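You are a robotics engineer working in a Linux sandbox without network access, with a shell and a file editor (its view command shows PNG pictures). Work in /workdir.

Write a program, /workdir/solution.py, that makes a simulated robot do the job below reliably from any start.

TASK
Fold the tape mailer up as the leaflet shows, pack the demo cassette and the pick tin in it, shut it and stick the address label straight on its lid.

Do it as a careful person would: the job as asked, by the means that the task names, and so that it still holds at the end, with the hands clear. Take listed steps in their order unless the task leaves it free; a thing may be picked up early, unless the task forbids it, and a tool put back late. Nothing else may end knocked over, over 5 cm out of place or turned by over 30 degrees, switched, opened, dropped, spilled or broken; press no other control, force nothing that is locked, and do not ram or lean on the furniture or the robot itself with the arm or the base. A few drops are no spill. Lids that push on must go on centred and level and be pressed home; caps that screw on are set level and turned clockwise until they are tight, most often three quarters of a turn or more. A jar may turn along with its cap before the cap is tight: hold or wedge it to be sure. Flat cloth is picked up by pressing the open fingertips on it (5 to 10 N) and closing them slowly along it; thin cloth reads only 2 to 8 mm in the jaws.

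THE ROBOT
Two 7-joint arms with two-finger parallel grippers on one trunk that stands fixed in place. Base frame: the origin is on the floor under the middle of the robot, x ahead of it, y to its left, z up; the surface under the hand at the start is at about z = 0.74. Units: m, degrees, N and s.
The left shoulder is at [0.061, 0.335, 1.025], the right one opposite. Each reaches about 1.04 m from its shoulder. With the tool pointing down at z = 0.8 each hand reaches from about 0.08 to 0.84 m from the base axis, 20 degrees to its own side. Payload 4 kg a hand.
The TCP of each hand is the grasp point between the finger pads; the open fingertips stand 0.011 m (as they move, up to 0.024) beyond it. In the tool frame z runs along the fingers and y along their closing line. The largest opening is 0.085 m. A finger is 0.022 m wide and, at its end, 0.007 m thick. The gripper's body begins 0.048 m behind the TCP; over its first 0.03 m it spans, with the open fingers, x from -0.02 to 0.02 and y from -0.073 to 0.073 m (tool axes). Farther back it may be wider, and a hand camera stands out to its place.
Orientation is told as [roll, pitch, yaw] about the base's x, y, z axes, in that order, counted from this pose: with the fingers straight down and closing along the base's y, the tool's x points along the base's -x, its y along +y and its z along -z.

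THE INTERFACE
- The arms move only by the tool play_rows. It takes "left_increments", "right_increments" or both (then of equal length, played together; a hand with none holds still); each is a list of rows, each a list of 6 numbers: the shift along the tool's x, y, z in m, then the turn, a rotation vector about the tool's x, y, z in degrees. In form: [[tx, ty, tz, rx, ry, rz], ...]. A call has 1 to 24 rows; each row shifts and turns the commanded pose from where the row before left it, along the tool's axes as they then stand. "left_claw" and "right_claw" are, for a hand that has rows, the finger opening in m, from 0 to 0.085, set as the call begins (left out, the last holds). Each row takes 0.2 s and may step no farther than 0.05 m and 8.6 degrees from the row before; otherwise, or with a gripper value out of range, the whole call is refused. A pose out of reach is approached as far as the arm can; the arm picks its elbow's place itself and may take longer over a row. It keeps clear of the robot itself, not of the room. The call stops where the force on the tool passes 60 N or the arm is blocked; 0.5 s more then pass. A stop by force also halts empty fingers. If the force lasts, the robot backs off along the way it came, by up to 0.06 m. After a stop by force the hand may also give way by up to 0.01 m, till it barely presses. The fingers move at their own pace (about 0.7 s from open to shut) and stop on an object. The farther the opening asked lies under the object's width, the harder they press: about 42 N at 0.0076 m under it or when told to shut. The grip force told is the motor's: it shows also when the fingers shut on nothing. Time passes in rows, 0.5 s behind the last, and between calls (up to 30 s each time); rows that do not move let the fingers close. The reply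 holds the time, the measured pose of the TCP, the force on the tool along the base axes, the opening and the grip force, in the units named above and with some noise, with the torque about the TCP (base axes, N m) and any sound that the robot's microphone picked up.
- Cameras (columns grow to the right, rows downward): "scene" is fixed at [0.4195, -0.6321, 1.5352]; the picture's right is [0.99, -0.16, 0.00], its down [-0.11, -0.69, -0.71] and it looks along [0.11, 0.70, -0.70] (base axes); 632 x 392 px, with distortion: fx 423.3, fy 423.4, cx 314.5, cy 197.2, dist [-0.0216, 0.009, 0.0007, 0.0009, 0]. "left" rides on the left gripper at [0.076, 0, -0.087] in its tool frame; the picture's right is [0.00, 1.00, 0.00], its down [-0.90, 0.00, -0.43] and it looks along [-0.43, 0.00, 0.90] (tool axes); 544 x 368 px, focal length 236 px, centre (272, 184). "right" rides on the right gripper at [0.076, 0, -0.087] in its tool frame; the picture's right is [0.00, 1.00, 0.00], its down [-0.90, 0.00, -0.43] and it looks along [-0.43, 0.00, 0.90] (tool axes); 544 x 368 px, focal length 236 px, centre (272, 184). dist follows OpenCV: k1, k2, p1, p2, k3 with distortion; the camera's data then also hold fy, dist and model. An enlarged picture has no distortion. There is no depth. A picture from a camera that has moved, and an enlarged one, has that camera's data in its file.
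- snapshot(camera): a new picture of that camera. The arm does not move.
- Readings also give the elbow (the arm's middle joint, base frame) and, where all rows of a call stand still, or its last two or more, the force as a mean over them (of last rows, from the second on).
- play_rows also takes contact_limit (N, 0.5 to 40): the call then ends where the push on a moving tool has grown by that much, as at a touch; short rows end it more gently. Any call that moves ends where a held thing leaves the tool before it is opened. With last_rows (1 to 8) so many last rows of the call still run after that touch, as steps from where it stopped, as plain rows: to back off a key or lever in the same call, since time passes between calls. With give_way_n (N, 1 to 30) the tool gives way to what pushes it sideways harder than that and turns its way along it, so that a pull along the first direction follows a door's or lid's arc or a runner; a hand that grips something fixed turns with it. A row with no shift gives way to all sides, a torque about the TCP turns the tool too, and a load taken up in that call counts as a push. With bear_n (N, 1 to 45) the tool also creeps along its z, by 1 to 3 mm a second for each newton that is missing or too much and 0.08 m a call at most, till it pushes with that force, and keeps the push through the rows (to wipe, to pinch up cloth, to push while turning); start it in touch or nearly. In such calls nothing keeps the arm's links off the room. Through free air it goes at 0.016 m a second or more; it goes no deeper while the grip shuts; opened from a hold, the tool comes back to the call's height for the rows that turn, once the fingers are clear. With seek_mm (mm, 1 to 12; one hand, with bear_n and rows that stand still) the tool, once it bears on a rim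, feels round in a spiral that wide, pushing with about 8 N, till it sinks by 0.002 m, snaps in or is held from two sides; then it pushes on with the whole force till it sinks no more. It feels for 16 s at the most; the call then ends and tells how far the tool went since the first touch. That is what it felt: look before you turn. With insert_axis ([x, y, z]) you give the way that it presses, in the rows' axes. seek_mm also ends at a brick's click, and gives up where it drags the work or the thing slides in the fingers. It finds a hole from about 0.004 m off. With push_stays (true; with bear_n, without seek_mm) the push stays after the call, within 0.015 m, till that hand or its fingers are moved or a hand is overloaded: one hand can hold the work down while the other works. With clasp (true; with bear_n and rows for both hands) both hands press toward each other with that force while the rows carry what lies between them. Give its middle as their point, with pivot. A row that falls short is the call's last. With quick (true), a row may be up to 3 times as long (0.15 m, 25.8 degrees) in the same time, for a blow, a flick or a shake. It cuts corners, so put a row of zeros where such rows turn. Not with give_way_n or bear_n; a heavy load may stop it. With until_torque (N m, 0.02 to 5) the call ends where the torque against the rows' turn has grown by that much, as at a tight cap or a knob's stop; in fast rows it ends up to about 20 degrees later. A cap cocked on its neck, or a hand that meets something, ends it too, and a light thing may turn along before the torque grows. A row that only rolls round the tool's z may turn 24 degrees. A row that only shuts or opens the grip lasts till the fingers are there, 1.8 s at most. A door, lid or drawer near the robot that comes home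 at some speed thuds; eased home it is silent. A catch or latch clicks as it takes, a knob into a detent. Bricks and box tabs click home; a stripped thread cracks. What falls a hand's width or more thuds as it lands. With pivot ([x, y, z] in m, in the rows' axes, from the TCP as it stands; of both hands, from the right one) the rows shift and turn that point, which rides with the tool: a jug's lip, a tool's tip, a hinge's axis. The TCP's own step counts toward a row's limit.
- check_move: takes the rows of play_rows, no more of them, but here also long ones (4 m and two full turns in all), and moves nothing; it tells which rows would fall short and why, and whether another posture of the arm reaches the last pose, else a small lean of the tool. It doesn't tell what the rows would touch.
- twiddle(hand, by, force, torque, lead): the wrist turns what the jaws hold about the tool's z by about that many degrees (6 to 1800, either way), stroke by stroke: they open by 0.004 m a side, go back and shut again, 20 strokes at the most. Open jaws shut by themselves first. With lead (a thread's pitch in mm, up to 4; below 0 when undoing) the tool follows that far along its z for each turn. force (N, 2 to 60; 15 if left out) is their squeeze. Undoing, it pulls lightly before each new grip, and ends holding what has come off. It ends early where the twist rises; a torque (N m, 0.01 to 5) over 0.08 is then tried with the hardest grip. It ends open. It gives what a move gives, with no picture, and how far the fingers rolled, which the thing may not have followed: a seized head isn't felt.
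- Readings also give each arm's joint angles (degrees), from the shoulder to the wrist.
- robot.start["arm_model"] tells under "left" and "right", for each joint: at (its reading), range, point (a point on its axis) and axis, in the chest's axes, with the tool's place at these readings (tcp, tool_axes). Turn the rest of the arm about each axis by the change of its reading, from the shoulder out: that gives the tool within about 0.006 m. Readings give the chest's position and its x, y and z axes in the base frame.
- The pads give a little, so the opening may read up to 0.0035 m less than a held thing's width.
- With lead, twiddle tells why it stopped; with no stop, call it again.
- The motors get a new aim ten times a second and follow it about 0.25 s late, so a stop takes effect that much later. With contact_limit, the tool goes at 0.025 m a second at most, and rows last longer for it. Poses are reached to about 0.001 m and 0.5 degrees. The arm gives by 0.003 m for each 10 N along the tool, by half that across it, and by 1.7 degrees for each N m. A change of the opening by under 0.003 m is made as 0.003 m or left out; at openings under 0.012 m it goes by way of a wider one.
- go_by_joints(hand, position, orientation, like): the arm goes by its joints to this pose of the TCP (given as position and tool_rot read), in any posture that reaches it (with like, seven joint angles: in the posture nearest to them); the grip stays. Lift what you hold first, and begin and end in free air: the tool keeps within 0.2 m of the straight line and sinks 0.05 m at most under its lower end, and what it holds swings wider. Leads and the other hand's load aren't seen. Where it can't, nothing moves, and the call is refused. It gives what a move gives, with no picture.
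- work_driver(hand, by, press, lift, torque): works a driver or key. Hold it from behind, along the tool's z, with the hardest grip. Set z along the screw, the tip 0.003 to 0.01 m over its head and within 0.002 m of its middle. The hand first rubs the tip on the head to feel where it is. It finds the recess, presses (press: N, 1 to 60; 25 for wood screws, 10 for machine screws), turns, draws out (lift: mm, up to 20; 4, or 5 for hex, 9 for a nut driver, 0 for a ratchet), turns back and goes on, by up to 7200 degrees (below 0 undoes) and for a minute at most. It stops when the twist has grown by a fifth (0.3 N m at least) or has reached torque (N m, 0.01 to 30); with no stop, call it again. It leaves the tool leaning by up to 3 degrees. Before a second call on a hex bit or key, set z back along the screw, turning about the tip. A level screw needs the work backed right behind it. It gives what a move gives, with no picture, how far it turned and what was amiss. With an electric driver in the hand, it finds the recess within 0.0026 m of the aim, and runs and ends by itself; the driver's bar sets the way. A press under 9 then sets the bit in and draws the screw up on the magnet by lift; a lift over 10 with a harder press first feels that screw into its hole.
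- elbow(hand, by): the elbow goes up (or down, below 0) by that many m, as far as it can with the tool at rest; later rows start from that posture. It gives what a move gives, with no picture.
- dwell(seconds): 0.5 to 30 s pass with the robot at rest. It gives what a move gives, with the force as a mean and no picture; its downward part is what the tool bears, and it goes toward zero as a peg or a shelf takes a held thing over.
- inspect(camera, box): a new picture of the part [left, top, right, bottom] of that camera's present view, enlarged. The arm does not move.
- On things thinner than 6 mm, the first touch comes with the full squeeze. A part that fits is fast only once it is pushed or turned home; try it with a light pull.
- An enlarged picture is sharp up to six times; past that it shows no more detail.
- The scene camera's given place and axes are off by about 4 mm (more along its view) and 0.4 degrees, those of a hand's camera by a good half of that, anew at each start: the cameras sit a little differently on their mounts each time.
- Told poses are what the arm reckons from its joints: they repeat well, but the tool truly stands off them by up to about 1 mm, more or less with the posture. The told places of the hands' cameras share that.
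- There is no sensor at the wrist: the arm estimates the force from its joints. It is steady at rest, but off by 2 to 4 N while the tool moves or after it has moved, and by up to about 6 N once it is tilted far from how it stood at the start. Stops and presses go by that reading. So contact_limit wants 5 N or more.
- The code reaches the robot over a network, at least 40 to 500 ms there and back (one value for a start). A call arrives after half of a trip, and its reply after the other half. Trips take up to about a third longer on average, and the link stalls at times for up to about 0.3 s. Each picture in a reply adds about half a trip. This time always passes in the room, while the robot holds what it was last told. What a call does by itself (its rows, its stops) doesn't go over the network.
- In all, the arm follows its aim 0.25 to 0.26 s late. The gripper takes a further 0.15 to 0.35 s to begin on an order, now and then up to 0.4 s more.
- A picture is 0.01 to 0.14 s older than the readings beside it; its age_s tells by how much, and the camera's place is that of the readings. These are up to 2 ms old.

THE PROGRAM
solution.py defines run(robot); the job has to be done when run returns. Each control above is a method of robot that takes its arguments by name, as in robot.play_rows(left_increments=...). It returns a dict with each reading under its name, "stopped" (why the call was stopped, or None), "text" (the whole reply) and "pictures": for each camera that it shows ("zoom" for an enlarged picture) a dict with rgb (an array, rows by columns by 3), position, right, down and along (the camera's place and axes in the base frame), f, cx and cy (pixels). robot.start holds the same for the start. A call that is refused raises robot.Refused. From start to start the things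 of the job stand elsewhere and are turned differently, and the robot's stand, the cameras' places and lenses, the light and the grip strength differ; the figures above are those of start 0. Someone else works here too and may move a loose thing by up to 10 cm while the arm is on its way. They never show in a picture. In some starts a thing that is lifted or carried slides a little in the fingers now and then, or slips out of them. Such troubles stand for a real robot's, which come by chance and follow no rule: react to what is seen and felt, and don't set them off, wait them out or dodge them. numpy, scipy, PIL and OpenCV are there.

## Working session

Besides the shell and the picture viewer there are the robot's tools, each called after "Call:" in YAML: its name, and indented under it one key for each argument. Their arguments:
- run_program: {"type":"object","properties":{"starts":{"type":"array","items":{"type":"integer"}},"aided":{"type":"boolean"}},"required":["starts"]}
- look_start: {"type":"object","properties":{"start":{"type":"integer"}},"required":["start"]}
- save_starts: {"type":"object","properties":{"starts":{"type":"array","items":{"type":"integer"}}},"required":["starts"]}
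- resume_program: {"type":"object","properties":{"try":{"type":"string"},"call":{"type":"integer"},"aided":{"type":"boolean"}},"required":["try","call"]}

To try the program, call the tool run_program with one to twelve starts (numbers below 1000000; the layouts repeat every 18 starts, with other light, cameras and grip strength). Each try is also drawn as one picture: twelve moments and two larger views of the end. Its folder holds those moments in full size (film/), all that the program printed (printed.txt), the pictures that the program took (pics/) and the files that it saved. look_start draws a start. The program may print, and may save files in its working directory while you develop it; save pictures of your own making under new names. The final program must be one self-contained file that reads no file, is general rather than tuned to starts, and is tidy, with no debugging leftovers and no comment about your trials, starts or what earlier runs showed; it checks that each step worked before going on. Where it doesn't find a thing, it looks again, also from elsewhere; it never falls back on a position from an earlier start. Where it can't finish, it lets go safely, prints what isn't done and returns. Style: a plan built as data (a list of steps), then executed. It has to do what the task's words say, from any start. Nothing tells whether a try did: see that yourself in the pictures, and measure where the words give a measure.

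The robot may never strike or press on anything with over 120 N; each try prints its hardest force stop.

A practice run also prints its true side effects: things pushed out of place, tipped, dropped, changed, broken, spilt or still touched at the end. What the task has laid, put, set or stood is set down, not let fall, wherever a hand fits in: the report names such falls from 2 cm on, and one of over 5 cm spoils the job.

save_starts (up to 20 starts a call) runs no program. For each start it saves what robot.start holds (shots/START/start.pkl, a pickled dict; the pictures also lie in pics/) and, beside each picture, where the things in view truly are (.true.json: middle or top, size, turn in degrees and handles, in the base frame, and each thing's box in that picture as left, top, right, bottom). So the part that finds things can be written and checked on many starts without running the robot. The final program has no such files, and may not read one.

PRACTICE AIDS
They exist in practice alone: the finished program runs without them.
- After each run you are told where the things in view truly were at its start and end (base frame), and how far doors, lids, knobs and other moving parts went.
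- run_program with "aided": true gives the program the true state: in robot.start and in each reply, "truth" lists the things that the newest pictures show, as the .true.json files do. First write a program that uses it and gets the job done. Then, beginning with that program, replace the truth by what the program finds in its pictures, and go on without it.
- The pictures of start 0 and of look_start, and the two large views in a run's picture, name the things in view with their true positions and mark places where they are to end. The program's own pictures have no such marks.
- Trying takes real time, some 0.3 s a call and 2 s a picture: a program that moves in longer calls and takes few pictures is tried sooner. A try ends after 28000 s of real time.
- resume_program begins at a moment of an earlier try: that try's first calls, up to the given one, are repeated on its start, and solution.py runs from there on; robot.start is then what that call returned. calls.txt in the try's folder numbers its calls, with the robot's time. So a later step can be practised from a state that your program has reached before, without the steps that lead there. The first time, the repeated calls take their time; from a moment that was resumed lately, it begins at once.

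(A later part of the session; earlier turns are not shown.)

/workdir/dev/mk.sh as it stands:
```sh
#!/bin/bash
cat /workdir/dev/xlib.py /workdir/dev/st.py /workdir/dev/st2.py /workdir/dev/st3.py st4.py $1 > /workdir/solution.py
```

```bash
cd /workdir/src; cat p5_motions.py
```

```text
# -------------------------------------------------------------------------------------- motions
# A motion takes the hands and the mailer's folds. Card springs back, so each fold is taken well
# past its place and held there for a moment.

GLANCE = 'look where the held mailer is'
FRONT = -Y
LID_TOP = 56.0


def lookout(hand, back=10):
    s = SIDE[hand]
    return tip_at((150 * s, back, 200), lean(28 * s), FRONT)


class Flap(namedtuple('Flap', 'hinge out length camera')):
    """A panel that is turned up about a hinge on the table; r runs outward from the hinge."""

    def place(self, r, z):
        return self.hinge + self.out * r + Z * z

    def pad(self, r, z):
        """The open jaws, with the pad of the outer finger here."""
        return tip_at(self.place(r, z), tilted(self.out, 10), self.camera, 30, self.out)

    def tip(self, r, z, tilt=15):
        return tip_at(self.place(r, z), tilted(self.out, tilt), self.camera)

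    def behind(self, r, angle):
        """The shut fingertips behind the panel when it stands at this angle."""
        if angle < 100:
            return self.tip(r * cos(angle) + 12, r * sin(angle), np.interp(angle, [50, 90], [18, 12]))
        return tip_against(self.place(r * cos(angle), CARD / 2 + r * sin(angle)), self.out * sin(angle) - Z * cos(angle),
                           tilted(self.out, 12), self.camera)


def front_flap(x, camera):
    return Flap(np.array([x, -49, 0]), -Y, 55.3, camera)


def tuck_flap(hand):
    return Flap(np.array([12 * SIDE[hand], 198.6, 0]), Y, 49, SIDE[hand] * X)


def hover(arms, folds, hand, flap):
    arms.go(hand, flap.pad(flap.length + 7, 130), gap=30, step=45)


def hold_down(arms, folds, hand, spot, up, camera=FRONT, height=110, force=20):
    """Press the card on the table with the shut fingertips."""
    on = tip_on(np.array([*spot, CARD]), Z, up, camera)
    arms.go(hand, on.shifted(Z * height), on.shifted(Z * 8), gap=0, step=45)
    arms.hold(hand, on, force)


def hold_side(arms, folds, hand, height=110):
    hold_down(arms, folds, hand, (115 * SIDE[hand], -24), lean(45 * SIDE[hand]), height=height)


def tip_up(arms, hand, flap, push):
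    """Push a pad against a flat panel's edge and lift it by friction, part of the way. Tells whether it came along."""
    length = flap.length
    arms.go(hand, flap.pad(length + 8, 9))
    arms.go(hand, flap.pad(length + 7, -2), step=6)
    flap = flap._replace(hinge=flap.hinge + Z * np.clip(arms.give(hand)[2] - 3.5, -2, 1))
    arms.go(hand, flap.pad(length + 7, -0.5), flap.pad(length - 5, -0.5), step=4)
    flap = flap._replace(hinge=flap.hinge + flap.out * np.clip(arms.give(hand) @ flap.out - 3.4, -3, 3))
    arms.go(hand, *[flap.pad((length - push + less) * cos(angle), (length - push + less) * sin(angle) + min(angle / 10, 2) - 0.5)
                    for angle, less in ((2, 0), (6, 0), (10, 0), (15, 0), (21, 0), (28, 1), (35, 2), (43, 3))])
    came = arms.is_loaded(hand)
    arms.go(hand, flap.pad(length * cos(43) + 6, length * sin(43) + 3), flap.pad(length + 8, length * sin(43)))
    return came


def pry(arms, hand, flap, lifted, push=10.5):
    """Stand a flat panel up between the open jaws: tip it up, so that a finger gets under its edge."""
    length = flap.length
    arms.go(hand, flap.pad(length + 8, 110), flap.pad(length + 8, 39), gap=30, step=45)
    if lifted < 10 and not any(tip_up(arms, hand, flap, push + more) for more in (0, 1.5, 2.5)):
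        raise Failed('the edge of the card did not come up')
    arms.go(hand, flap.pad(length + 8, 4),
            *[flap.pad(length * cos(angle) - depth * sin(10) - np.interp(angle, [26, 55], [2, 0]),
                       CARD / 2 + length * sin(angle) - depth * cos(10))
              for angle, depth in ((16, 11), (26, 10), (36, 9), (46, 8), (55, 8), (64, 10), (72, 15), (82, 24))])


def pry_front_wall(arms, folds, hand, flap):
    pry(arms, hand, flap, folds['front'])
    arms.go(hand, flap.pad(63, 64), flap.pad(63, 130))


def crease_front_wall(arms, folds, hand, flap):
    arms.go(hand, flap.tip(72, 130), flap.tip(72, 64), flap.tip(72, 13), gap=0)
    path = [flap.behind(45, angle) for angle in (30, 45, 60, 75, 90, 102, 116, 130, 142, 153)]
    arms.go(hand, *path)
    arms.wait(4)
    arms.go(hand, *path[-3:4:-1], flap.tip(16, 62), flap.tip(30, 130))


def lift_back_wall(arms, folds, hand):
    """Pry the tuck flap up as a handle and draw the lid and the back wall up by it."""
    holder, flap = OTHER[hand], tuck_flap(hand)

    def holding(angle):
        slope = 80 + 0.3 * max(0, angle - 60)
        reach = 150.3 * np.array([0, cos(angle), sin(angle)]) + 25 * np.array([0, cos(slope), sin(slope)])
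        return tip_at(reach + (flap.hinge[0], 49, CARD / 2), tilted(Y, 90 - slope), flap.camera)

    pry(arms, hand, flap, folds['tuck'])
    arms.go(hand, holding(0))
    arms.pinch(hand, 1, 4.5)
    arms.relax(holder)
    arms.go(holder, arms.here(holder).shifted(Z * 30), step=45)
    hold_side(arms, folds, holder, height=38)
    arms.go(hand, *map(holding, (4, 8, 14, 22, 30, 40, 50, 60, 70, 80, 90, 75, 60)))
    arms.go(hand, holding(60), holding(60), holding(60).backed(50), gap=40)


def crease_back_wall(arms, folds, hand):
    wall = Flap(49 * Y, Y, 198.6, SIDE[hand] * X)
    arms.go(hand, wall.tip(150, 205, 12), wall.tip(195, 150, 14), wall.tip(185, 70, 18), wall.tip(155, 50, 20), gap=0, step=40)
    path = [wall.behind(138, angle) for angle in (28, 40, 52, 64, 78, 90, 100, 110, 118)]
    path += [wall.behind(r, angle) for r, angle in ((120, 124), (95, 128), (70, 130), (46, 132), (46, 144), (46, 158))]
    arms.go(hand, *path)
    arms.wait(4)
    above = wall.tip(55, 230, 12)
    arms.go(hand, *path[-2:4:-1], wall.tip(45, 140, 12), above, above.shifted(SIDE[hand] * X * 130))


def fold_ear(arms, folds, hand, wall):
    """Sweep an ear in with the fingertips, low down, so that its wall stays up."""
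    s, q = SIDE[hand], 1 if wall == 'back' else -1
    if folds[f'{hand} {wall} ear'] > 70:
        return

    def behind(angle, slope, r=31):
        along, inward = np.array([0, q * cos(slope), sin(slope)]), np.array([0, -q * sin(slope), cos(slope)])
        point = (80 * s, 49 * q, CARD / 2) + along * 13 + (s * X * cos(angle) + inward * sin(angle)) * r
        return tip_against(point, s * X * sin(angle) - inward * cos(angle), lean(48 * s, -8) if q > 0 else lean(42 * s), FRONT)

    start, end = behind(-30, 86, 36), behind(60, 84)
    arms.go(hand, start.backed(60, 50), start.backed(50), start, gap=0, step=40)
    path = [behind(*place) for place in ((-10, 87, 36), (10, 90, 35), (30, 90, 33), (50, 90), (70, 89), (90, 88),
                                         (110, 86), (130, 84), (143, 82), (153, 80))]
    arms.go(hand, *path)
    arms.wait(4)
    arms.go(hand, path[6], path[5], end, end.backed(50), end.backed(60, 50))


def square_walls(arms, folds, hand):
    """Nudge the front and the back wall upright again, so that the ears lie under the side's top."""
    s = SIDE[hand]
    if folds[f'{OTHER[hand]} outer wall'] > 75:
        return
    places = [(120, -20, 90, 0), (110, -95, 80, 0), (62, -95, 42, 0), (62, -58, 42, 0), (62, -95, 44, 0), (110, -95, 80, 0),
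              (150, 0, 100, -10), (150, 115, 90, -10), (95, 115, 85, -10), (95, 57, 92, -5), (95, 95, 95, -10), (160, 95, 100, -10)]
    arms.go(hand, *[tip_at((s * x, y, z), lean(42 * s, forward), FRONT) for x, y, z, forward in places], gap=0)


def roll_side(arms, folds, hand):
    """Raise a side by its inner wall and roll it over the ears, till it stands between the jaws."""
    s = SIDE[hand]
    out = s * X

    def holding(angle, slope, r=35):
        point = (s * (83.5 + 61 * cos(angle) + r * cos(slope)), -24, CARD / 2 + 60 * sin(angle) + r * sin(slope))
        return tip_at(point, tilted(out, 90 - slope), FRONT)

    def inner_pad(x, z, tilt):
        return tip_at((s * x, -2, z), tilted(out, tilt), FRONT, 45, -out)

    def outer_pad(z, tilt, gap=45):
        return tip_at((85 * s, 0, z), lean(s * tilt, (tilt - 45) / 4.5), FRONT, gap, out)

    raised = folds[f'{hand} outer wall']
    if raised < 10:
        pry(arms, hand, Flap(np.array([143 * s, -24, 0]), out, 55, FRONT),
            folds[f'{hand} wall top'] + folds[f'{hand} inner wall'], push=8.5)
        arms.go(hand, holding(1, 80))
        arms.pinch(hand, 1, 4.5)
        r = 35 - arms.bear(hand, holding(0, 93), 17)       # so that the inner wall's own crease takes the bend
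        arms.go(hand, *[holding(angle, 96, r) for angle in range(0, 81, 10)])
        arms.go(hand, holding(70, 93), holding(58, 87), holding(48, 78), holding(45, 75).backed(40), gap=45)
    if raised > 80:
        return arms.go(hand, outer_pad(130, 10, 40), outer_pad(70, 10, 40).shifted(out * 10), outer_pad(30, 10, 40).shifted(out * 10), gap=40)
    way_in = [(195, 115, 15), (195, 38, 18), (170, 48, 22)] if 10 <= raised < 32 else [(176, 115, 15), (172, 60, 22)]
    arms.go(hand, *[inner_pad(*place) for place in way_in], gap=45)
    arms.go(hand, *[inner_pad(*place) for place in ((150, 62, 27), (125, 69, 35), (100, 75, 42), (78, 74, 45), (60, 69, 45), (50, 63, 45))])
    arms.go(hand, outer_pad(25, 45), outer_pad(21, 35), outer_pad(19, 24))
    arms.go(hand, *[outer_pad(21, 10, 26)] * 2, gap=26)
    if arms.give(hand)[2] > 6:
        raise Failed('a finger is on top of the side')


def click_side(arms, folds, hand):
    """Squeeze a rolled side while the other hand presses on its top, till its tab clicks into the base."""
    s, presser = SIDE[hand], OTHER[hand]

    def astride(x):
        return tip_at((s * x, -19, 37), lean(0, -31), FRONT)

    def on_top(x, z, forward=13):
        return tip_on(np.array([s * x, 13, z]), Z, lean(-48 * s, -forward), FRONT)

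    def work(*strokes):
        for gap, rows in strokes:
            if not arms.clicked:
                arms.go(hand, *[astride(79.5 if gap < 10 else 78)] * rows, gap=gap)

    arms.go(hand, tip_at((72 * s, -4, 28), lean(0, -12), FRONT), astride(71), gap=28)
    arms.go(hand, *[astride(76)] * 3, gap=15)
    if presser in arms.gripping:
        arms.let_go(presser, 50)
        arms.go(presser, tip_on(np.array([-40 * s, 0, 100]), Z, lean(-30 * s, -20), FRONT), on_top(-10, 85, 20), gap=0, step=40)
    else:
        arms.relax(presser)
        arms.go(presser, on_top(-10, 50, 15), step=40)
    arms.go(presser, on_top(40, 76, 17), on_top(84, 72), step=40)
    for x, force in ((84, 26), (84, 32), (85.5, 36), (84, 38), (85, 38)):
        arms.go(presser, on_top(x, 66))
        arms.hold(presser, on_top(x, 58), force)
        missed = not arms.is_loaded(presser)
        work((14, 6), (5, 3))
        if arms.width(hand) < 11.5:          # the tab is over its slot; if not, it gets there once the press ends
            work((14, 6), (22, 10), (5, 3))
        arms.relax(presser)
        if arms.clicked or missed:
            break
    arms.go(presser, on_top(x, 68), on_top(60, 70, 17), on_top(0, 80, 24), on_top(-80, 100, 24))
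    arms.go(hand, *[astride(80)] * 7, astride(80).backed(70), gap=30 if arms.clicked else 85)


Grip = namedtuple('Grip', 'hand way_in gap widths')


def front_wall_grips(folds):
    """Upright, or leaning along the wall for a longer reach."""
    y, grips = -49 - 35 * cos(folds['front']), []
    for hand, s, (along, inward, low) in itertools.product(SIDE, (1, -1), ((0, 0, 26), (30, 8, 33))):
        places = ((y - 25, 150), (y - 25, low + 44), (y - 3, low + 40), (y + 2, low), (-49 + low * sin(inward), low))
        way_in = [tip_at((24 * s + (z - low) * sin(along * s), y, z), lean(along * s, inward), -s * X) for y, z in places]
        grips.append(Grip(hand, way_in, 35, (1, 4.5)))
    return grips


def side_wall_grip(hand, forward=16):
    astride = tip_at((80.4 * SIDE[hand], -14, 33), lean(0, -forward), FRONT)
    return Grip(hand, [astride.backed(90), astride.backed(35), astride], 32, (7.5, 13))


def take(arms, grip):
    arms.go(grip.hand, *grip.way_in, gap=grip.gap, step=40)
    arms.pinch(grip.hand, *grip.widths)


def hold_side_wall(arms, folds, hand, forward=16):
    take(arms, side_wall_grip(hand, forward))
    arms.raise_elbow(hand)
    arms.press(hand, arms.here(hand), 6, step=5)


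def lay_cassette(arms, folds, hand, camera):
    """The fingers do not fit beside a flat cassette: stand it against the back wall and lower it on one pad."""
    def holding(tilt, forward=0, rise=0):
        point = (0, 46 - 8.5 * cos(tilt) - 57 * sin(tilt) - forward, CARD + 8.5 * sin(tilt) + 57 * cos(tilt) + rise)
        return tip_at(point, tilted(FRONT, tilt), camera, 17)

    def propping(slope, depth, tilt):
        point = (0, 43.5 - 17 * sin(slope) - 70 * cos(slope) + depth * sin(tilt), CARD + 70 * sin(slope) - depth * cos(tilt))
        return tip_at(point, tilted(FRONT, tilt), camera, 40, FRONT)

    above = holding(10, 85, 120)
    arms.go(hand, above.shifted(SIDE[hand] * X * 170), above, holding(26, 25, 75), step=35)
    arms.expect_width(hand, 14, 20)
    arms.go(hand, holding(26, 14, 35), holding(26, 3, 10))
    arms.go(hand, holding(26), step=8)
    arms.jaws(hand, 40)
    arms.go(hand, *[propping(*place) for place in ((52, 12, 24), (42, 11, 21), (34, 10, 18), (27, 9, 16), (27, -12, 16))], step=8)
    arms.go(hand, propping(27, -100, 16), step=40)


def lay_tin(arms, folds, hand):
    """Set the tin on the cassette."""
    width = 58 if arms.width(hand) > 49 else 40

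    def holding(y, z):
        return tip_at((0, y, z), lean(0, -12), FRONT, width)

    arms.go(hand, holding(-50, 150).shifted(SIDE[hand] * X * 170), holding(-40, 110), step=35)
    arms.expect_width(hand, width - 4, width + 3)
    arms.go(hand, holding(-10, 70), holding(2, 34))
    arms.go(hand, holding(2, 25.5), step=6)
    arms.jaws(hand, width + 12)
    arms.go(hand, holding(-8, 70), holding(-40, 130), step=40)


def fold_wing(arms, folds, hand):
    s = SIDE[hand]

    def behind(angle):
        point = np.array([s * (72.5 + 33 * cos(angle)), 50.3 - 33 * sin(angle), 93])
        return tip_against(point, np.array([s * sin(angle), cos(angle), 0]), lean(45 * s, -np.interp(angle, [60, 130], [0, 16])), FRONT)

    arms.go(hand, behind(-18).backed(60, 60), behind(-18).backed(50), behind(-18), gap=0, step=40)
    arms.go(hand, *map(behind, (-5, 8, 20, 35, 50, 70, 90, 110, 130, 150)))
    arms.wait(3)
    arms.go(hand, *map(behind, (125, 100, 75)), behind(70).backed(50), behind(70).backed(60, 50))


def hold_corner(arms, folds, hand):
    """Hold the tray by the outer corner of a side wall, clear of the lid."""
    out = SIDE[hand] * X
    on = tip_at(out * 81.5 + Z * 55.5, tilted(out, 55), FRONT, 30, -out)
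    arms.go(hand, on.backed(50, 30), on.shifted(Z * 8), gap=30, step=45)
    arms.press(hand, on, 11, creep=0.35, step=6)


def on_lid(x, closed, r):
    """The point r up the lid, and its outer normal, when it has closed by this angle."""
    return np.array([x, 48.4 - r * sin(closed), 56.6 + r * cos(closed)]), np.array([0, cos(closed), sin(closed)])


def on_tuck(x, closed, angle, r):
    slope = closed + angle
    return on_lid(x, closed, 95)[0] + r * np.array([0, -sin(slope), cos(slope)]), np.array([0, cos(slope), sin(slope)])


def fold_tuck(arms, folds, hand):
    """Bend the tuck flap down by its edge; a push on its face would fold the lid instead."""
    x, closed = 10 * SIDE[hand], folds['back'] + folds['lid'] - 90

    def on_edge(angle, closed=-1, rise=0):
        return tip_at(on_tuck(x, closed, angle - closed, 48.6)[0] + Z * (rise - 1), Z, FRONT)

    start = closed + folds['tuck']
    arms.go(hand, on_edge(start, closed, 45), on_edge(start, closed, 9), gap=0, step=40)
    arms.go(hand, on_edge(start, closed), *[on_edge(angle, np.interp(angle, [start, 90], [closed, -1]))
                                            for angle in np.linspace(start + 6, 90, 6)], step=8)
    arms.go(hand, *[tip_against(*on_tuck(x, -1, angle, 40), Z, FRONT) for angle in (103, 118)], step=8)
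    arms.wait(2)
    arms.go(hand, on_edge(90), on_edge(60), tip_at((x, 10, 225), Z, FRONT), step=20)


def close_lid(arms, folds, hand):
    """With one finger before the tuck flap and one behind the lid, bring the flap down inside the front wall."""
    s = SIDE[hand]
    x, camera = -15 * s, s * X

    def before_tuck(closed, angle, r, tilt, gap=40):
        return tip_against(*on_tuck(x, closed, angle, r), tilted(FRONT, tilt), camera, gap, FRONT)

    def round_both(closed, gap, angle=116, r=35):
        (point, normal), (corner, outward) = on_tuck(x, closed, angle, r), on_lid(x, closed, 95)
        pad = point + normal * CARD / 2 - corner
        tilt = next(tilt for tilt in np.arange(-45, 50, 0.5) if (pad + gap * np.array([0, cos(tilt), sin(tilt)])) @ outward > CARD / 2)
        return before_tuck(closed, angle, r, tilt, gap)

    def behind_lid(closed, r, tilt):
        return tip_against(*on_lid(x, closed, r), tilted(FRONT, tilt), camera, 58, Y)

    start = before_tuck(0, 52, 39, -22)
    arms.go(hand, start.shifted(Z * 45), start, gap=40, step=40)
    arms.go(hand, before_tuck(1, 70, 39, -26), before_tuck(2, 86, 38, -30), before_tuck(2, 100, 37, -33),
            *[round_both(closed, 40) for closed in (2, 10, 19, 28)], step=15)
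    arms.go(hand, *[round_both(closed, 49) for closed in (31, 38, 45)], gap=49, step=15)
    arms.go(hand, round_both(48, 58), round_both(55, 58, 116, 34), round_both(62, 58, 114, 33), round_both(68, 58, 111, 31),
            gap=58, step=12)
    arms.go(hand, behind_lid(70, 49, 0), behind_lid(74, 59, -10), behind_lid(81, 67, -14), behind_lid(93, 71, -14), step=15)
    arms.go(hand, behind_lid(92, 71, -14).shifted(Z * 40), step=15)


def press_home(arms, folds, hand):
    """Press the lid down at its front, and level the top of the side wall."""
    s = SIDE[hand]
    for x, y in ((0, -34), (83 * s, 0)):
        above = tip_at((x, y, LID_TOP + 12), Z, s * X)
        arms.go(hand, above.shifted(Z * 18), above, gap=0)
        arms.press(hand, above.shifted(Z * -12), 6, creep=0.35, step=6)
        arms.relax(hand)
    arms.go(hand, above.shifted(Z * 60))


LABEL_CORNER = np.array([28, -19, 0])
LABEL_PLACE = Frame(20, 0, LID_TOP, 180)       # as the leaflet shows it


def label_grip(azimuth):
    """The level hand at the label's free corner, in the label's frame."""
    return tip_at(LABEL_CORNER, level(azimuth), level(azimuth + 90))


def tipped(grip, pitch, roll, rise=0, pivot=LABEL_CORNER):
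    """The hand when it has pitched the label about its short side and rolled it about its long one."""
    tip = turn(-Y, pitch) @ turn(-X, roll)
    return Pose(pivot + tip @ (grip.at - pivot) + Z * rise, tip @ grip.axes)


def peel_label(arms, hand, grip):
    """Pinch the corner that stands off the feeder and peel the label up."""
    arms.go(hand, tip_at((60, -80, 60), tilted((1, -0.5, 0), 60), np.array([0.3, 1, 1])),
            tipped(grip, 12, 10, 40).backed(30), tipped(grip, 4, 10).backed(30), gap=20, step=40)
    arms.go(hand, tipped(grip, 4, 10), step=10)
    arms.pinch(hand, 0, 2)
    arms.go(hand, tipped(grip, 4, 18, 8), tipped(grip, 4, 22, 20), tipped(grip, 4, 15, 40), step=4)
    arms.go(hand, tipped(grip, 10, 0, 65), step=25)


def lay_label(arms, folds, hand, grip):
    """Set the label's far end on the lid, pin it there with the other hand and draw the fingers out from under it."""
    pin = OTHER[hand]

    def laying(rise):
        return LABEL_PLACE.pose(tipped(grip, 26, 0, rise, pivot=-40 * X))

    def pinning(rise):
        return tip_on(np.array([47, 0, LID_TOP + rise]), Z, lean(25), FRONT)

    arms.go(hand, laying(50), laying(15), step=25)
    arms.go(hand, laying(-1), step=4)
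    arms.go(pin, pinning(40), pinning(10), gap=0)
    arms.go(pin, pinning(-3), step=3)
    arms.jaws(hand, 14)
    arms.go(hand, laying(-1).backed(30), step=4)
    arms.go(hand, laying(60).backed(100))
    arms.go(pin, pinning(30), step=10)


def press_label(arms, folds, hand):
    """Dab the label down all over; a wipe would drag the box."""
    dabs = [tip_on(LABEL_PLACE.points([x, y, rise]), Z, lean(8 * SIDE[hand]), FRONT)
            for x in (-28, 0, 28) for y in (0, -17, 17) for rise in (6, -3, -3, 6)]
    arms.go(hand, dabs[0].shifted(Z * 25), gap=0)
    arms.go(hand, *dabs, step=10)
```

```bash
cd /workdir/src; cat dbg.py; cat sim.py; cat mk.sh
```

```text
# ---- practice-only logging
import pickle, time, traceback, sys
np.set_printoptions(precision=1,suppress=True,linewidth=200)
_log=open('log.txt','w'); _T0=time.time(); _S={'calls':0,'truth':{},'fresh':{},'pics':[],'n':0}
_print=print
def log(*a): _log.write(' '.join(str(x) for x in a)+'\n'); _log.flush()
def print(*a): _print(*a); log('PRINT',*a)
def _short(h): return h.replace('left ','L').replace('right ','R').replace(' wall','').replace('wall ','').replace(' ear','E')
def _true_folds():
    out={}
    for n,t in _S['fresh'].items():
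        if 'now' in t:
            n=n[12:]; n=n.replace('right ','@').replace('left ','right ').replace('@','left ').replace('lid wing','wing')
            out[{'front wall':'front','back wall':'back','tuck flap':'tuck'}.get(n,n)]=t['now']
    return out
class _Robot:
    def __init__(s,r): s.r=r; s.Refused=r.Refused; s.start=r.start
    def __getattr__(s,name):
        f=getattr(s.r,name)
        def call(**k):
            rep=f(**k); _S['calls']+=1
            if rep.get('pictures'):
                for t in rep.get('truth') or []: _S['truth'][t['name']]=t; _S['fresh'][t['name']]=t
            if 'left_elbow' in rep and name=='play_rows':
                c=[]
                for h in SIDE:
                    ax=Rotation.from_euler('xyz',rep[h+'_tool_rot'],degrees=True).as_matrix()*(-1,1,-1); t=np.array(rep[h+'_position'])*1000; w=t-ax[:,2]*WRIST
                    c.append(np.vstack([np.linspace(np.array(rep[h+'_elbow'])*1000,w,30),np.linspace(w,t-ax[:,2]*140,15)]))
                d=spatial.distance.cdist(*c)
                if d.min()<150:
                    fr=sys._getframe()
                    while fr.f_code.co_name in('call','follow','move','go','jaws','pinch','press','relax','hold','_hd'): fr=fr.f_back
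                    log('   ARMS %.0f'%d.min(),*np.unravel_index(d.argmin(),d.shape),fr.f_code.co_name)
            if name=='elbow': log('   ELBOW',k,np.array(_S['last'][k['hand']+'_elbow'])*1000,np.array(rep[k['hand']+'_elbow'])*1000,(np.array(rep[k['hand']+'_position'])-_S['last'][k['hand']+'_position'])*1000,rep['stopped'])
            if 'left_elbow' in rep: _S['last']=rep
            for l in rep['text'].split('\n'):
                if l.startswith(('stopped','heard')) or 'out of reach' in l: log('   TEXT',_S['calls'],l[:170])
            return rep
        return call
_View_init=View.__init__
def _vi(s,hand,picture,mount,hidden_by): _View_init(s,hand,picture,mount,hidden_by); s.raw=(hand,picture,mount.copy(),hidden_by)
View.__init__=_vi
_fit=fit_mailer
def fit_mailer(views,values,spread,mounts=None):
    r=_fit(views,values,spread,mounts); _S['fit']=(views,values,spread,r); return r
def _report(job,tag,before,arg):
    views,start,spread,(v,d,q)=_S['fit']; fr,folds=unpack(v); m=_S['fresh'].get('tape mailer'); tf=_true_folds(); _S['n']+=1
    err='' if m is None else 'err %s %.1f'%((fr.origin[:2]-np.array(m['centre'][:2])*1000)@fr.axes[:2,:2],wrap(fr.yaw-m['yaw']))
    log('  %s#%d c%d q%.2f'%(tag,_S['n'],_S['calls'],q),'(%.0f %.0f %.0f)'%(*fr.origin[:2],wrap(fr.yaw)),err,' '.join('%s=%.0f/%s'%(_short(h),folds[h],'%.0f'%tf[h] if h in tf else '?') for h in HINGES if (arg and h in arg) or (h in tf and abs(tf[h]-folds[h])>2.5) or (tag=='look' and h in('front','back') and folds[h]>5)))
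    pickle.dump(dict(tag=tag,raw=[w.raw for w in views],tints=job.tints,before=before,hoped=arg,start=start,spread=spread,values=v,truth=dict(_S['fresh']),tf=tf),open('look%03d.pkl'%_S['n'],'wb')); _S['fresh']={}
def _wrap_look(name):
    f=getattr(Job,name)
    def g(job,*a):
        before=pack(job.mailer,job.folds); _S['fresh']={}
        try: return f(job,*a)
        finally:
            if 'fit' in _S: _report(job,name,before,a[0] if a else None)
    setattr(Job,name,g)
_wrap_look('look'); _wrap_look('glance')
_slide=Job.slide
def _sl(job,goal): log('  slide to',goal.origin,goal.yaw); return _slide(job,goal)
Job.slide=_sl
_play=Job.play
def _pl(job,motions):
    log('  play c%d cost %.2f'%(_S['calls'],job.cost(Rehearsal(motions,job.folds,{h:job.mailer.local(p) for h,p in job.arms.aim.items()})))); return _play(job,motions)
Job.play=_pl
_hold=Hands.hold
def _hd(s,h,pose,depth):
    f0=s.force(h); _hold(s,h,pose,depth)
    if isinstance(s,Arms): log('   hold',h[0],'F',(s.force(h)-f0)@s.frame.axes,'aim off',(s.aim[h].at-s.frame.pose(pose).at)@s.frame.axes)
Hands.hold=_hd
_give=Arms.give
def _gv(s,h): g=_give(s,h); log('   give',h[0],g); return g
Arms.give=_gv
_ew=Arms.expect_width
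def _ew2(s,h,a,b): log('   width',h,'%.1f'%s.width(h)); return _ew(s,h,a,b)
Arms.expect_width=_ew2
_find=find_thing
def find_thing(views,thing,table,near,span):
    top,c=_find(views,thing,table,near,span); t=_S['truth'].get({'cassette':'demo cassette'}.get(thing.name,thing.name)); _S['n']+=1
    log('  find#%d'%_S['n'],thing.name,'%.2f'%c,top.origin,'%.0f'%top.yaw,'' if t is None else 'err %s %.1f'%((top.origin-np.r_[t['centre'][:2],t['foot_top_z'][1]]*1000)@top.axes,wrap(2*(top.yaw-t['yaw']))/2))
    if len(views)<5: pickle.dump(dict(raw=[w.raw for w in views],thing=thing.name,table=table,near=near,span=span,truth=t,tints=_S['job'].tints),open('find%03d.pkl'%_S['n'],'wb'))
    return top,c
_ft=fit_top
def fit_top(views,looks,size,frame,slack=3.0):
    top,c=_ft(views,looks,size,frame,slack)
    if sys._getframe(1).f_code.co_name!='find_thing' and 'job' in _S:
        _S['n']+=1; log('  top#%d'%_S['n'],'%.2f'%c,(top.origin-frame.origin)@frame.axes,'%.1f'%(top.yaw-frame.yaw))
        pickle.dump(dict(raw=[w.raw for w in views],size=size,frame=(*frame.origin,frame.yaw),tints=_S['job'].tints),open('top%03d.pkl'%_S['n'],'wb'))
    return top,c
_shows=shows
def shows(*a): r=_shows(*a); log('  shows %.2f'%r); return r
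_carry=carry_out
def carry_out(job,step):
    k=_PLAN.index(step); _S['job']=job
    if k==0 and RESUME is None: _S['fit']=None; del _S['fit']
    if k>UPTO: raise Failed('practice stop')
    if RESUME is not None and not _S.get('resumed'):
        _S['resumed']=1; st=pickle.load(open('/workdir/runs/%s/state%02d.pkl'%RESUME,'rb')); _S['calls']=st['calls']; _S['n']=st['n']
        for h in SIDE: job.mounts[h][:]=st['mounts'][h]
        job.tints=st['tints']; job.believe(st['values']); job.things={t:Frame(*v) for t,v in zip((TIN,CASSETTE,LABEL),st['things'])}
        job.room=Room.__new__(Room); job.room.__dict__.update(pickle.load(open(_S.setdefault('room',st['room'] if st['room'][0]=='/' else '/workdir/runs/%s/room.pkl'%RESUME[0]),'rb')))
        job.arms.aim={h:Pose(*p) for h,p in st['aim'].items()}; job.locked_sides={h for h in SIDE if job.folds[h+' outer wall']>75}
    if job.room is not None:
        import os
        if 'room' not in _S: _S['room']='room.pkl'; pickle.dump({**job.room.__dict__,'distance':job.room.distance.astype(np.float16)},open('room.pkl','wb'))
        pickle.dump(dict(calls=_S['calls'],n=_S['n'],mounts=job.mounts,tints=job.tints,values=pack(job.mailer,job.folds),things=[(*job.things[t].origin,job.things[t].yaw) for t in(TIN,CASSETTE,LABEL)],room=_S['room'],aim={h:tuple(p) for h,p in job.arms.aim.items()}),open('state%02d.pkl'%k,'wb'))
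    log('STEP',k,step.name,'call',_S['calls'],'t=%.0f/%.0f'%(job.arms.reading['time_s'],time.time()-_T0))
    _carry(job,step)
    if k==0: _report(job,'survey',None,None); log('  edge',job.room.edge,'table %.1f'%job.room.table)
_run=run; _PLAN=list(PLAN)
def run(robot):
    global PLAN,RESUME,UPTO
    r=_Robot(robot)
    if RESUME is not None:
        if 'left_position' not in r.start: r.start=robot.dwell(seconds=.5)
        if isinstance(RESUME,list): RESUME=min(RESUME,key=lambda c:sum(np.linalg.norm(p[0]-np.array(r.start[h+'_position'])*1000) for h,p in pickle.load(open('/workdir/runs/%s/state%02d.pkl'%c,'rb'))['aim'].items()))
        if UPTO is None: UPTO=RESUME[1]
        PLAN=_PLAN[RESUME[1]:]
    try: _run(r)
    except Exception: log(traceback.format_exc()); raise
    log('END call',_S['calls'],'real %.0f'%(time.time()-_T0))
# offline dry run of the plan: ideal outcomes, true kinematics, fine collision model
import sys,pickle,inspect,time,glob
exec(open('/workdir/src/all.py').read())
sys.path.insert(0,'/workdir/dev'); import col
np.set_printoptions(precision=0,suppress=True,linewidth=200)
class Kin:
    def __init__(s,m,chest=(0,0,1.0247)):
        s.at=np.array(m['at']); s.rng=np.array(m['range']); s.pt=np.array(m['point'])+chest; s.ax=np.array([unit(a) for a in m['axis']])
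        s.tcp=np.array(m['tcp'])+chest; s.R=Rotation.from_matrix(np.array(m['tool_axes']).T).as_matrix()
    def fk(s,q):
        Rs=Rotation.from_rotvec(s.ax*np.radians(q-s.at)[:,None]).as_matrix()
        R=np.eye(3); t=np.zeros(3); P=[];A=[]
        for i in range(7):
            P.append(R@s.pt[i]+t); A.append(R@s.ax[i]); t=t+R@(s.pt[i]-Rs[i]@s.pt[i]); R=R@Rs[i]
        return R@s.tcp+t,R@s.R,np.array(P),np.array(A)
    def ik(s,p,R,q0,centre=0.15,it=14):
        q=np.array(q0,float); mid=s.rng.mean(1); half=(s.rng[:,1]-s.rng[:,0])/2
        for i in range(it):
            pc,Rc,P,A=s.fk(q); e=np.r_[p-pc,.3*Rotation.from_matrix(R@Rc.T).as_rotvec()]
            if np.abs(e).max()<3e-4 and i>3: break
            J=np.vstack([np.cross(A,pc-P).T,.3*A.T]); Ji=J.T@np.linalg.inv(J@J.T+1e-4*np.eye(6)); dq=Ji@e
            if i<it-5: dq+=(np.eye(7)-Ji@J)@(-centre*((q-mid)/half)**5)
            dq*=min(1,.3/max(np.abs(dq).max(),1e-9)); q=np.clip(q+np.degrees(dq),s.rng[:,0],s.rng[:,1])
        return q,np.abs(e).max()
def fine(g): return [thinned(c,5) for c in col.hand(g)]
fine=lru_cache(None)(fine)
def card_cloud(frame,folds):
    out={}
    for (n,p),ax,o in zip(PANELS.items(),*panel_poses(frame,folds)):
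        if n not in _PC: _PC[n]=col._poly(p.outline,3.5)[:,:2]
        out[n]=_PC[n]@ax[:,:2].T+o
    return out
_PC={}
def sh(h): return h.replace('left ','L').replace('right ','R').replace(' wall','').replace('wall ','').replace(' ear','E')
class Fake:
    class Refused(Exception): pass
    def __init__(s,start,verbose):
        s.start=dict(start); s.r=dict(start); s.kin={h:Kin(start['arm_model'][h]) for h in SIDE}; s.q={h:np.array(start[h+'_joint angles']) for h in SIDE}
        s.pose={}; s.gap=dict.fromkeys(SIDE,85); s.v=verbose; s.job=None; s.n=0; s.t=0; s.worst={}
        for h in SIDE:
            s.pose[h]=Pose(np.array(start[h+'_position'])*1000,Rotation.from_euler('xyz',start[h+'_tool_rot'],degrees=True).as_matrix()*(-1,1,-1))
    def reply(s):
        r={'stopped':None,'text':'click','time_s':s.t}
        for h in SIDE:
            r[h+'_position']=s.pose[h].at/1000; r[h+'_tool_rot']=Rotation.from_matrix(s.pose[h].axes*(-1,1,-1)).as_euler('xyz',degrees=True)
            r[h+'_finger_gap']=s.gap[h]/1000; r[h+'_force']=[0,0,0]; r[h+'_joint angles']=s.q[h]
        return r
    def dwell(s,seconds): s.t+=seconds; return s.reply()
    def bad(s,k,v,where):
        if k not in s.worst or v<s.worst[k][0]: s.worst[k]=(v,where)
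    def play_rows(s,**k):
        s.n+=1; job=s.job; hs=[h for h in SIDE if h+'_increments' in k]; N=len(k[hs[0]+'_increments']); s.t+=.2*N+.7
        fr=[f for f in inspect.stack(0) if f.function not in('play_rows','follow','move','go','jaws','pinch','press','relax')][0]; where='%s:%d'%(fr.function,fr.lineno)
        for h in hs:
            if h+'_claw' in k: s.gap[h]=k[h+'_claw']*1000
        near={}
        if job.mailer is not None:
            cl=card_cloud(job.mailer,job.folds); names=np.concatenate([[n]*len(c) for n,c in cl.items()]); tree=spatial.cKDTree(np.vstack(list(cl.values())))
        for i in range(N):
            for h in hs:
                r=np.array(k[h+'_increments'][i]); assert np.linalg.norm(r[:3])<=.05 and np.linalg.norm(r[3:])<=8.6
                p=s.pose[h]; s.pose[h]=p=Pose(p.at+p.axes@r[:3]*1000,p.axes@Rotation.from_rotvec(r[3:],degrees=True).as_matrix())
                s.q[h],e=s.kin[h].ik(p.at/1000,p.axes,s.q[h])
                if e>.002: s.q[h],e=s.kin[h].ik(p.at/1000,p.axes,s.q[h],it=60)
                s.bad('ik',-e*1000,where+' '+h[0]+str(s.q[h]))
                L=np.linalg.norm(p.backed(WRIST).at-SHOULDER[h]); s.bad('far',730.5-L,where); s.bad('near',L-260,where)
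                F,P=(c@p.axes.T+p.at for c in fine(round(s.gap[h]))); C=np.vstack([F,P])
                if job.room is not None:
                    ii=[np.clip(np.round((v-g[0])/6),0,len(g)-1).astype(int) for v,g in zip((C-Z*job.room.table).T,(Room.XS,Room.YS,Room.ZS))]
                    if fr.function not in('attempt','let_go') : s.bad('room',float(job.room.distance[ii[0],ii[1],ii[2]].min()),where)
                if s.v and job.mailer is not None and fr.function not in ('slide',):
                    for tag,c in(('f',F),('H',P)):
                        d,j=tree.query(c,distance_upper_bound=12); m=np.isfinite(d)
                        for dd,jj in zip(d[m],j[m]): kk=tag+':'+sh(names[jj]); near[kk]=min(near.get(kk,99),dd-1.2)
            a,b=(np.vstack(fine(round(s.gap[h])))@s.pose[h].axes.T+s.pose[h].at for h in SIDE)
            if i%2==0 or i==N-1: s.bad('hands',min(60,spatial.cKDTree(a).query(b[::2],distance_upper_bound=60)[0].min()),where)
        if s.v and near and (s.v>1 or fr.function in('views_from','let_go','take','hover','hold_down','hold_corner','attempt','square_walls')): print('     ',where,hs,' '.join('%s=%.0f'%kv for kv in near.items()))
        return s.reply()
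def dry(run,k0=1,verbose=0,k1=99):
    global find_thing,fit_top,shows,plain_top,outlined
    num=int(run.split('start')[1])%18
    start=pickle.load(open('/workdir/shots/%d/start.pkl'%num,'rb')); R=Fake(start,verbose); job=Job(R); R.job=job
    st=pickle.load(open('/workdir/runs/%s/state%02d.pkl'%(run,k0),'rb'))
    job.arms.press=lambda hand,pose,depth,creep=0,step=8:Hands.press(job.arms,hand,pose,0)
    job.arms.hold=job.arms.press
    job.view=lambda hand:None; job.glance=lambda:None
    job.arms.expect_width=lambda hand,a,b:R.gap.update({hand:(a+b)/2}) or job.arms.note(R.reply())
    job.arms.give=lambda hand:np.array([0,0,3.5])
    def look(hoped=None):
        job.folds.update(hoped or {})
        if hoped: 
            for n in('front','back'):
                if n in hoped:
                    for h in SIDE: job.folds[f'{h} {n} ear']=-8
        for back in (10,90)[:1+bool(hoped)]: job.views_of_mailer(back)
    job.look=look
    find_thing=lambda views,thing,*a:(job.things[thing],1); fit_top=lambda views,looks,size,top,*a:(top,1); shows=lambda *a:1; plain_top=lambda view,size,top,*a:top; outlined=shows; job.arms.raise_elbow=lambda h:0
    joints={h:start[f'{h}_joint angles'][6] for h in SIDE}
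    for az in(172,90,0): job.views_from({h:tip_at((430,200*s,1060),Z,level(-s*np.sign(joints[h])*az)) for h,s in SIDE.items()})
    job.arms.frame=BASE; job.arms.move({h:[Pose(*p)] for h,p in st['aim'].items()})
    job.believe(st['values']); job.things={t:Frame(*v) for t,v in zip((TIN,CASSETTE,LABEL),st['things'])}
    job.room=Room.__new__(Room); job.room.__dict__.update(pickle.load(open(st['room'] if st['room'][0]=='/' else '/workdir/runs/%s/room.pkl'%run,'rb'))); job.room.distance=job.room.distance.astype(np.float32)
    sl=job.slide; pl=job.play; notes=[]
    def slide(goal): notes.append('>(%.0f %.0f %.0f)'%(*goal.origin[:2],goal.yaw)); sl(goal)
    def play(m): notes.append('c%.2f'%job.cost(Rehearsal(m,job.folds,{h:job.mailer.local(p) for h,p in job.arms.aim.items()}))); pl(m)
    job.slide=slide; job.play=play
    print('==',run,'edge',job.room.edge)
    for k,step in list(enumerate(PLAN))[k0:k1+1]:
        R.worst={}; notes.clear(); t0=time.time()
        if verbose: print(k,step.name)
        try: carry_out(job,step)
        except Failed as e: print('FAILED',e)
        lim={'ik':-2,'far':0.6,'near':3,'room':8,'hands':12}
        w=' '.join('%s=%.0f@%s'%(n,v,wh) for n,(v,wh) in R.worst.items() if v<lim[n])
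        print(' %2d'%k,*notes,w)
    print('  calls',R.n,'t %.0f'%R.t)
if __name__=='__main__':
    for r in sys.argv[2:]: dry(r,verbose=int(sys.argv[1]))
#!/bin/bash
# mk.sh [final | "PYTHON SETTINGS"]
cd /workdir/src
cat p1_base.py p2_vision.py p3_arms.py p4_room.py p5_motions.py p6_job.py > all.py
if [ "$1" = final ]; then cp all.py ../solution.py; else (cat all.py; echo; echo "RESUME=None; UPTO=99; EXTRA=None"; echo "$1"; cat dbg.py) > ../solution.py; fi
python3 -m pyflakes all.py 2>/dev/null
python3 -c "exec(open('/workdir/solution.py').read().replace('open(\'log.txt\'','open(\'/tmp/log.txt\''))"
```

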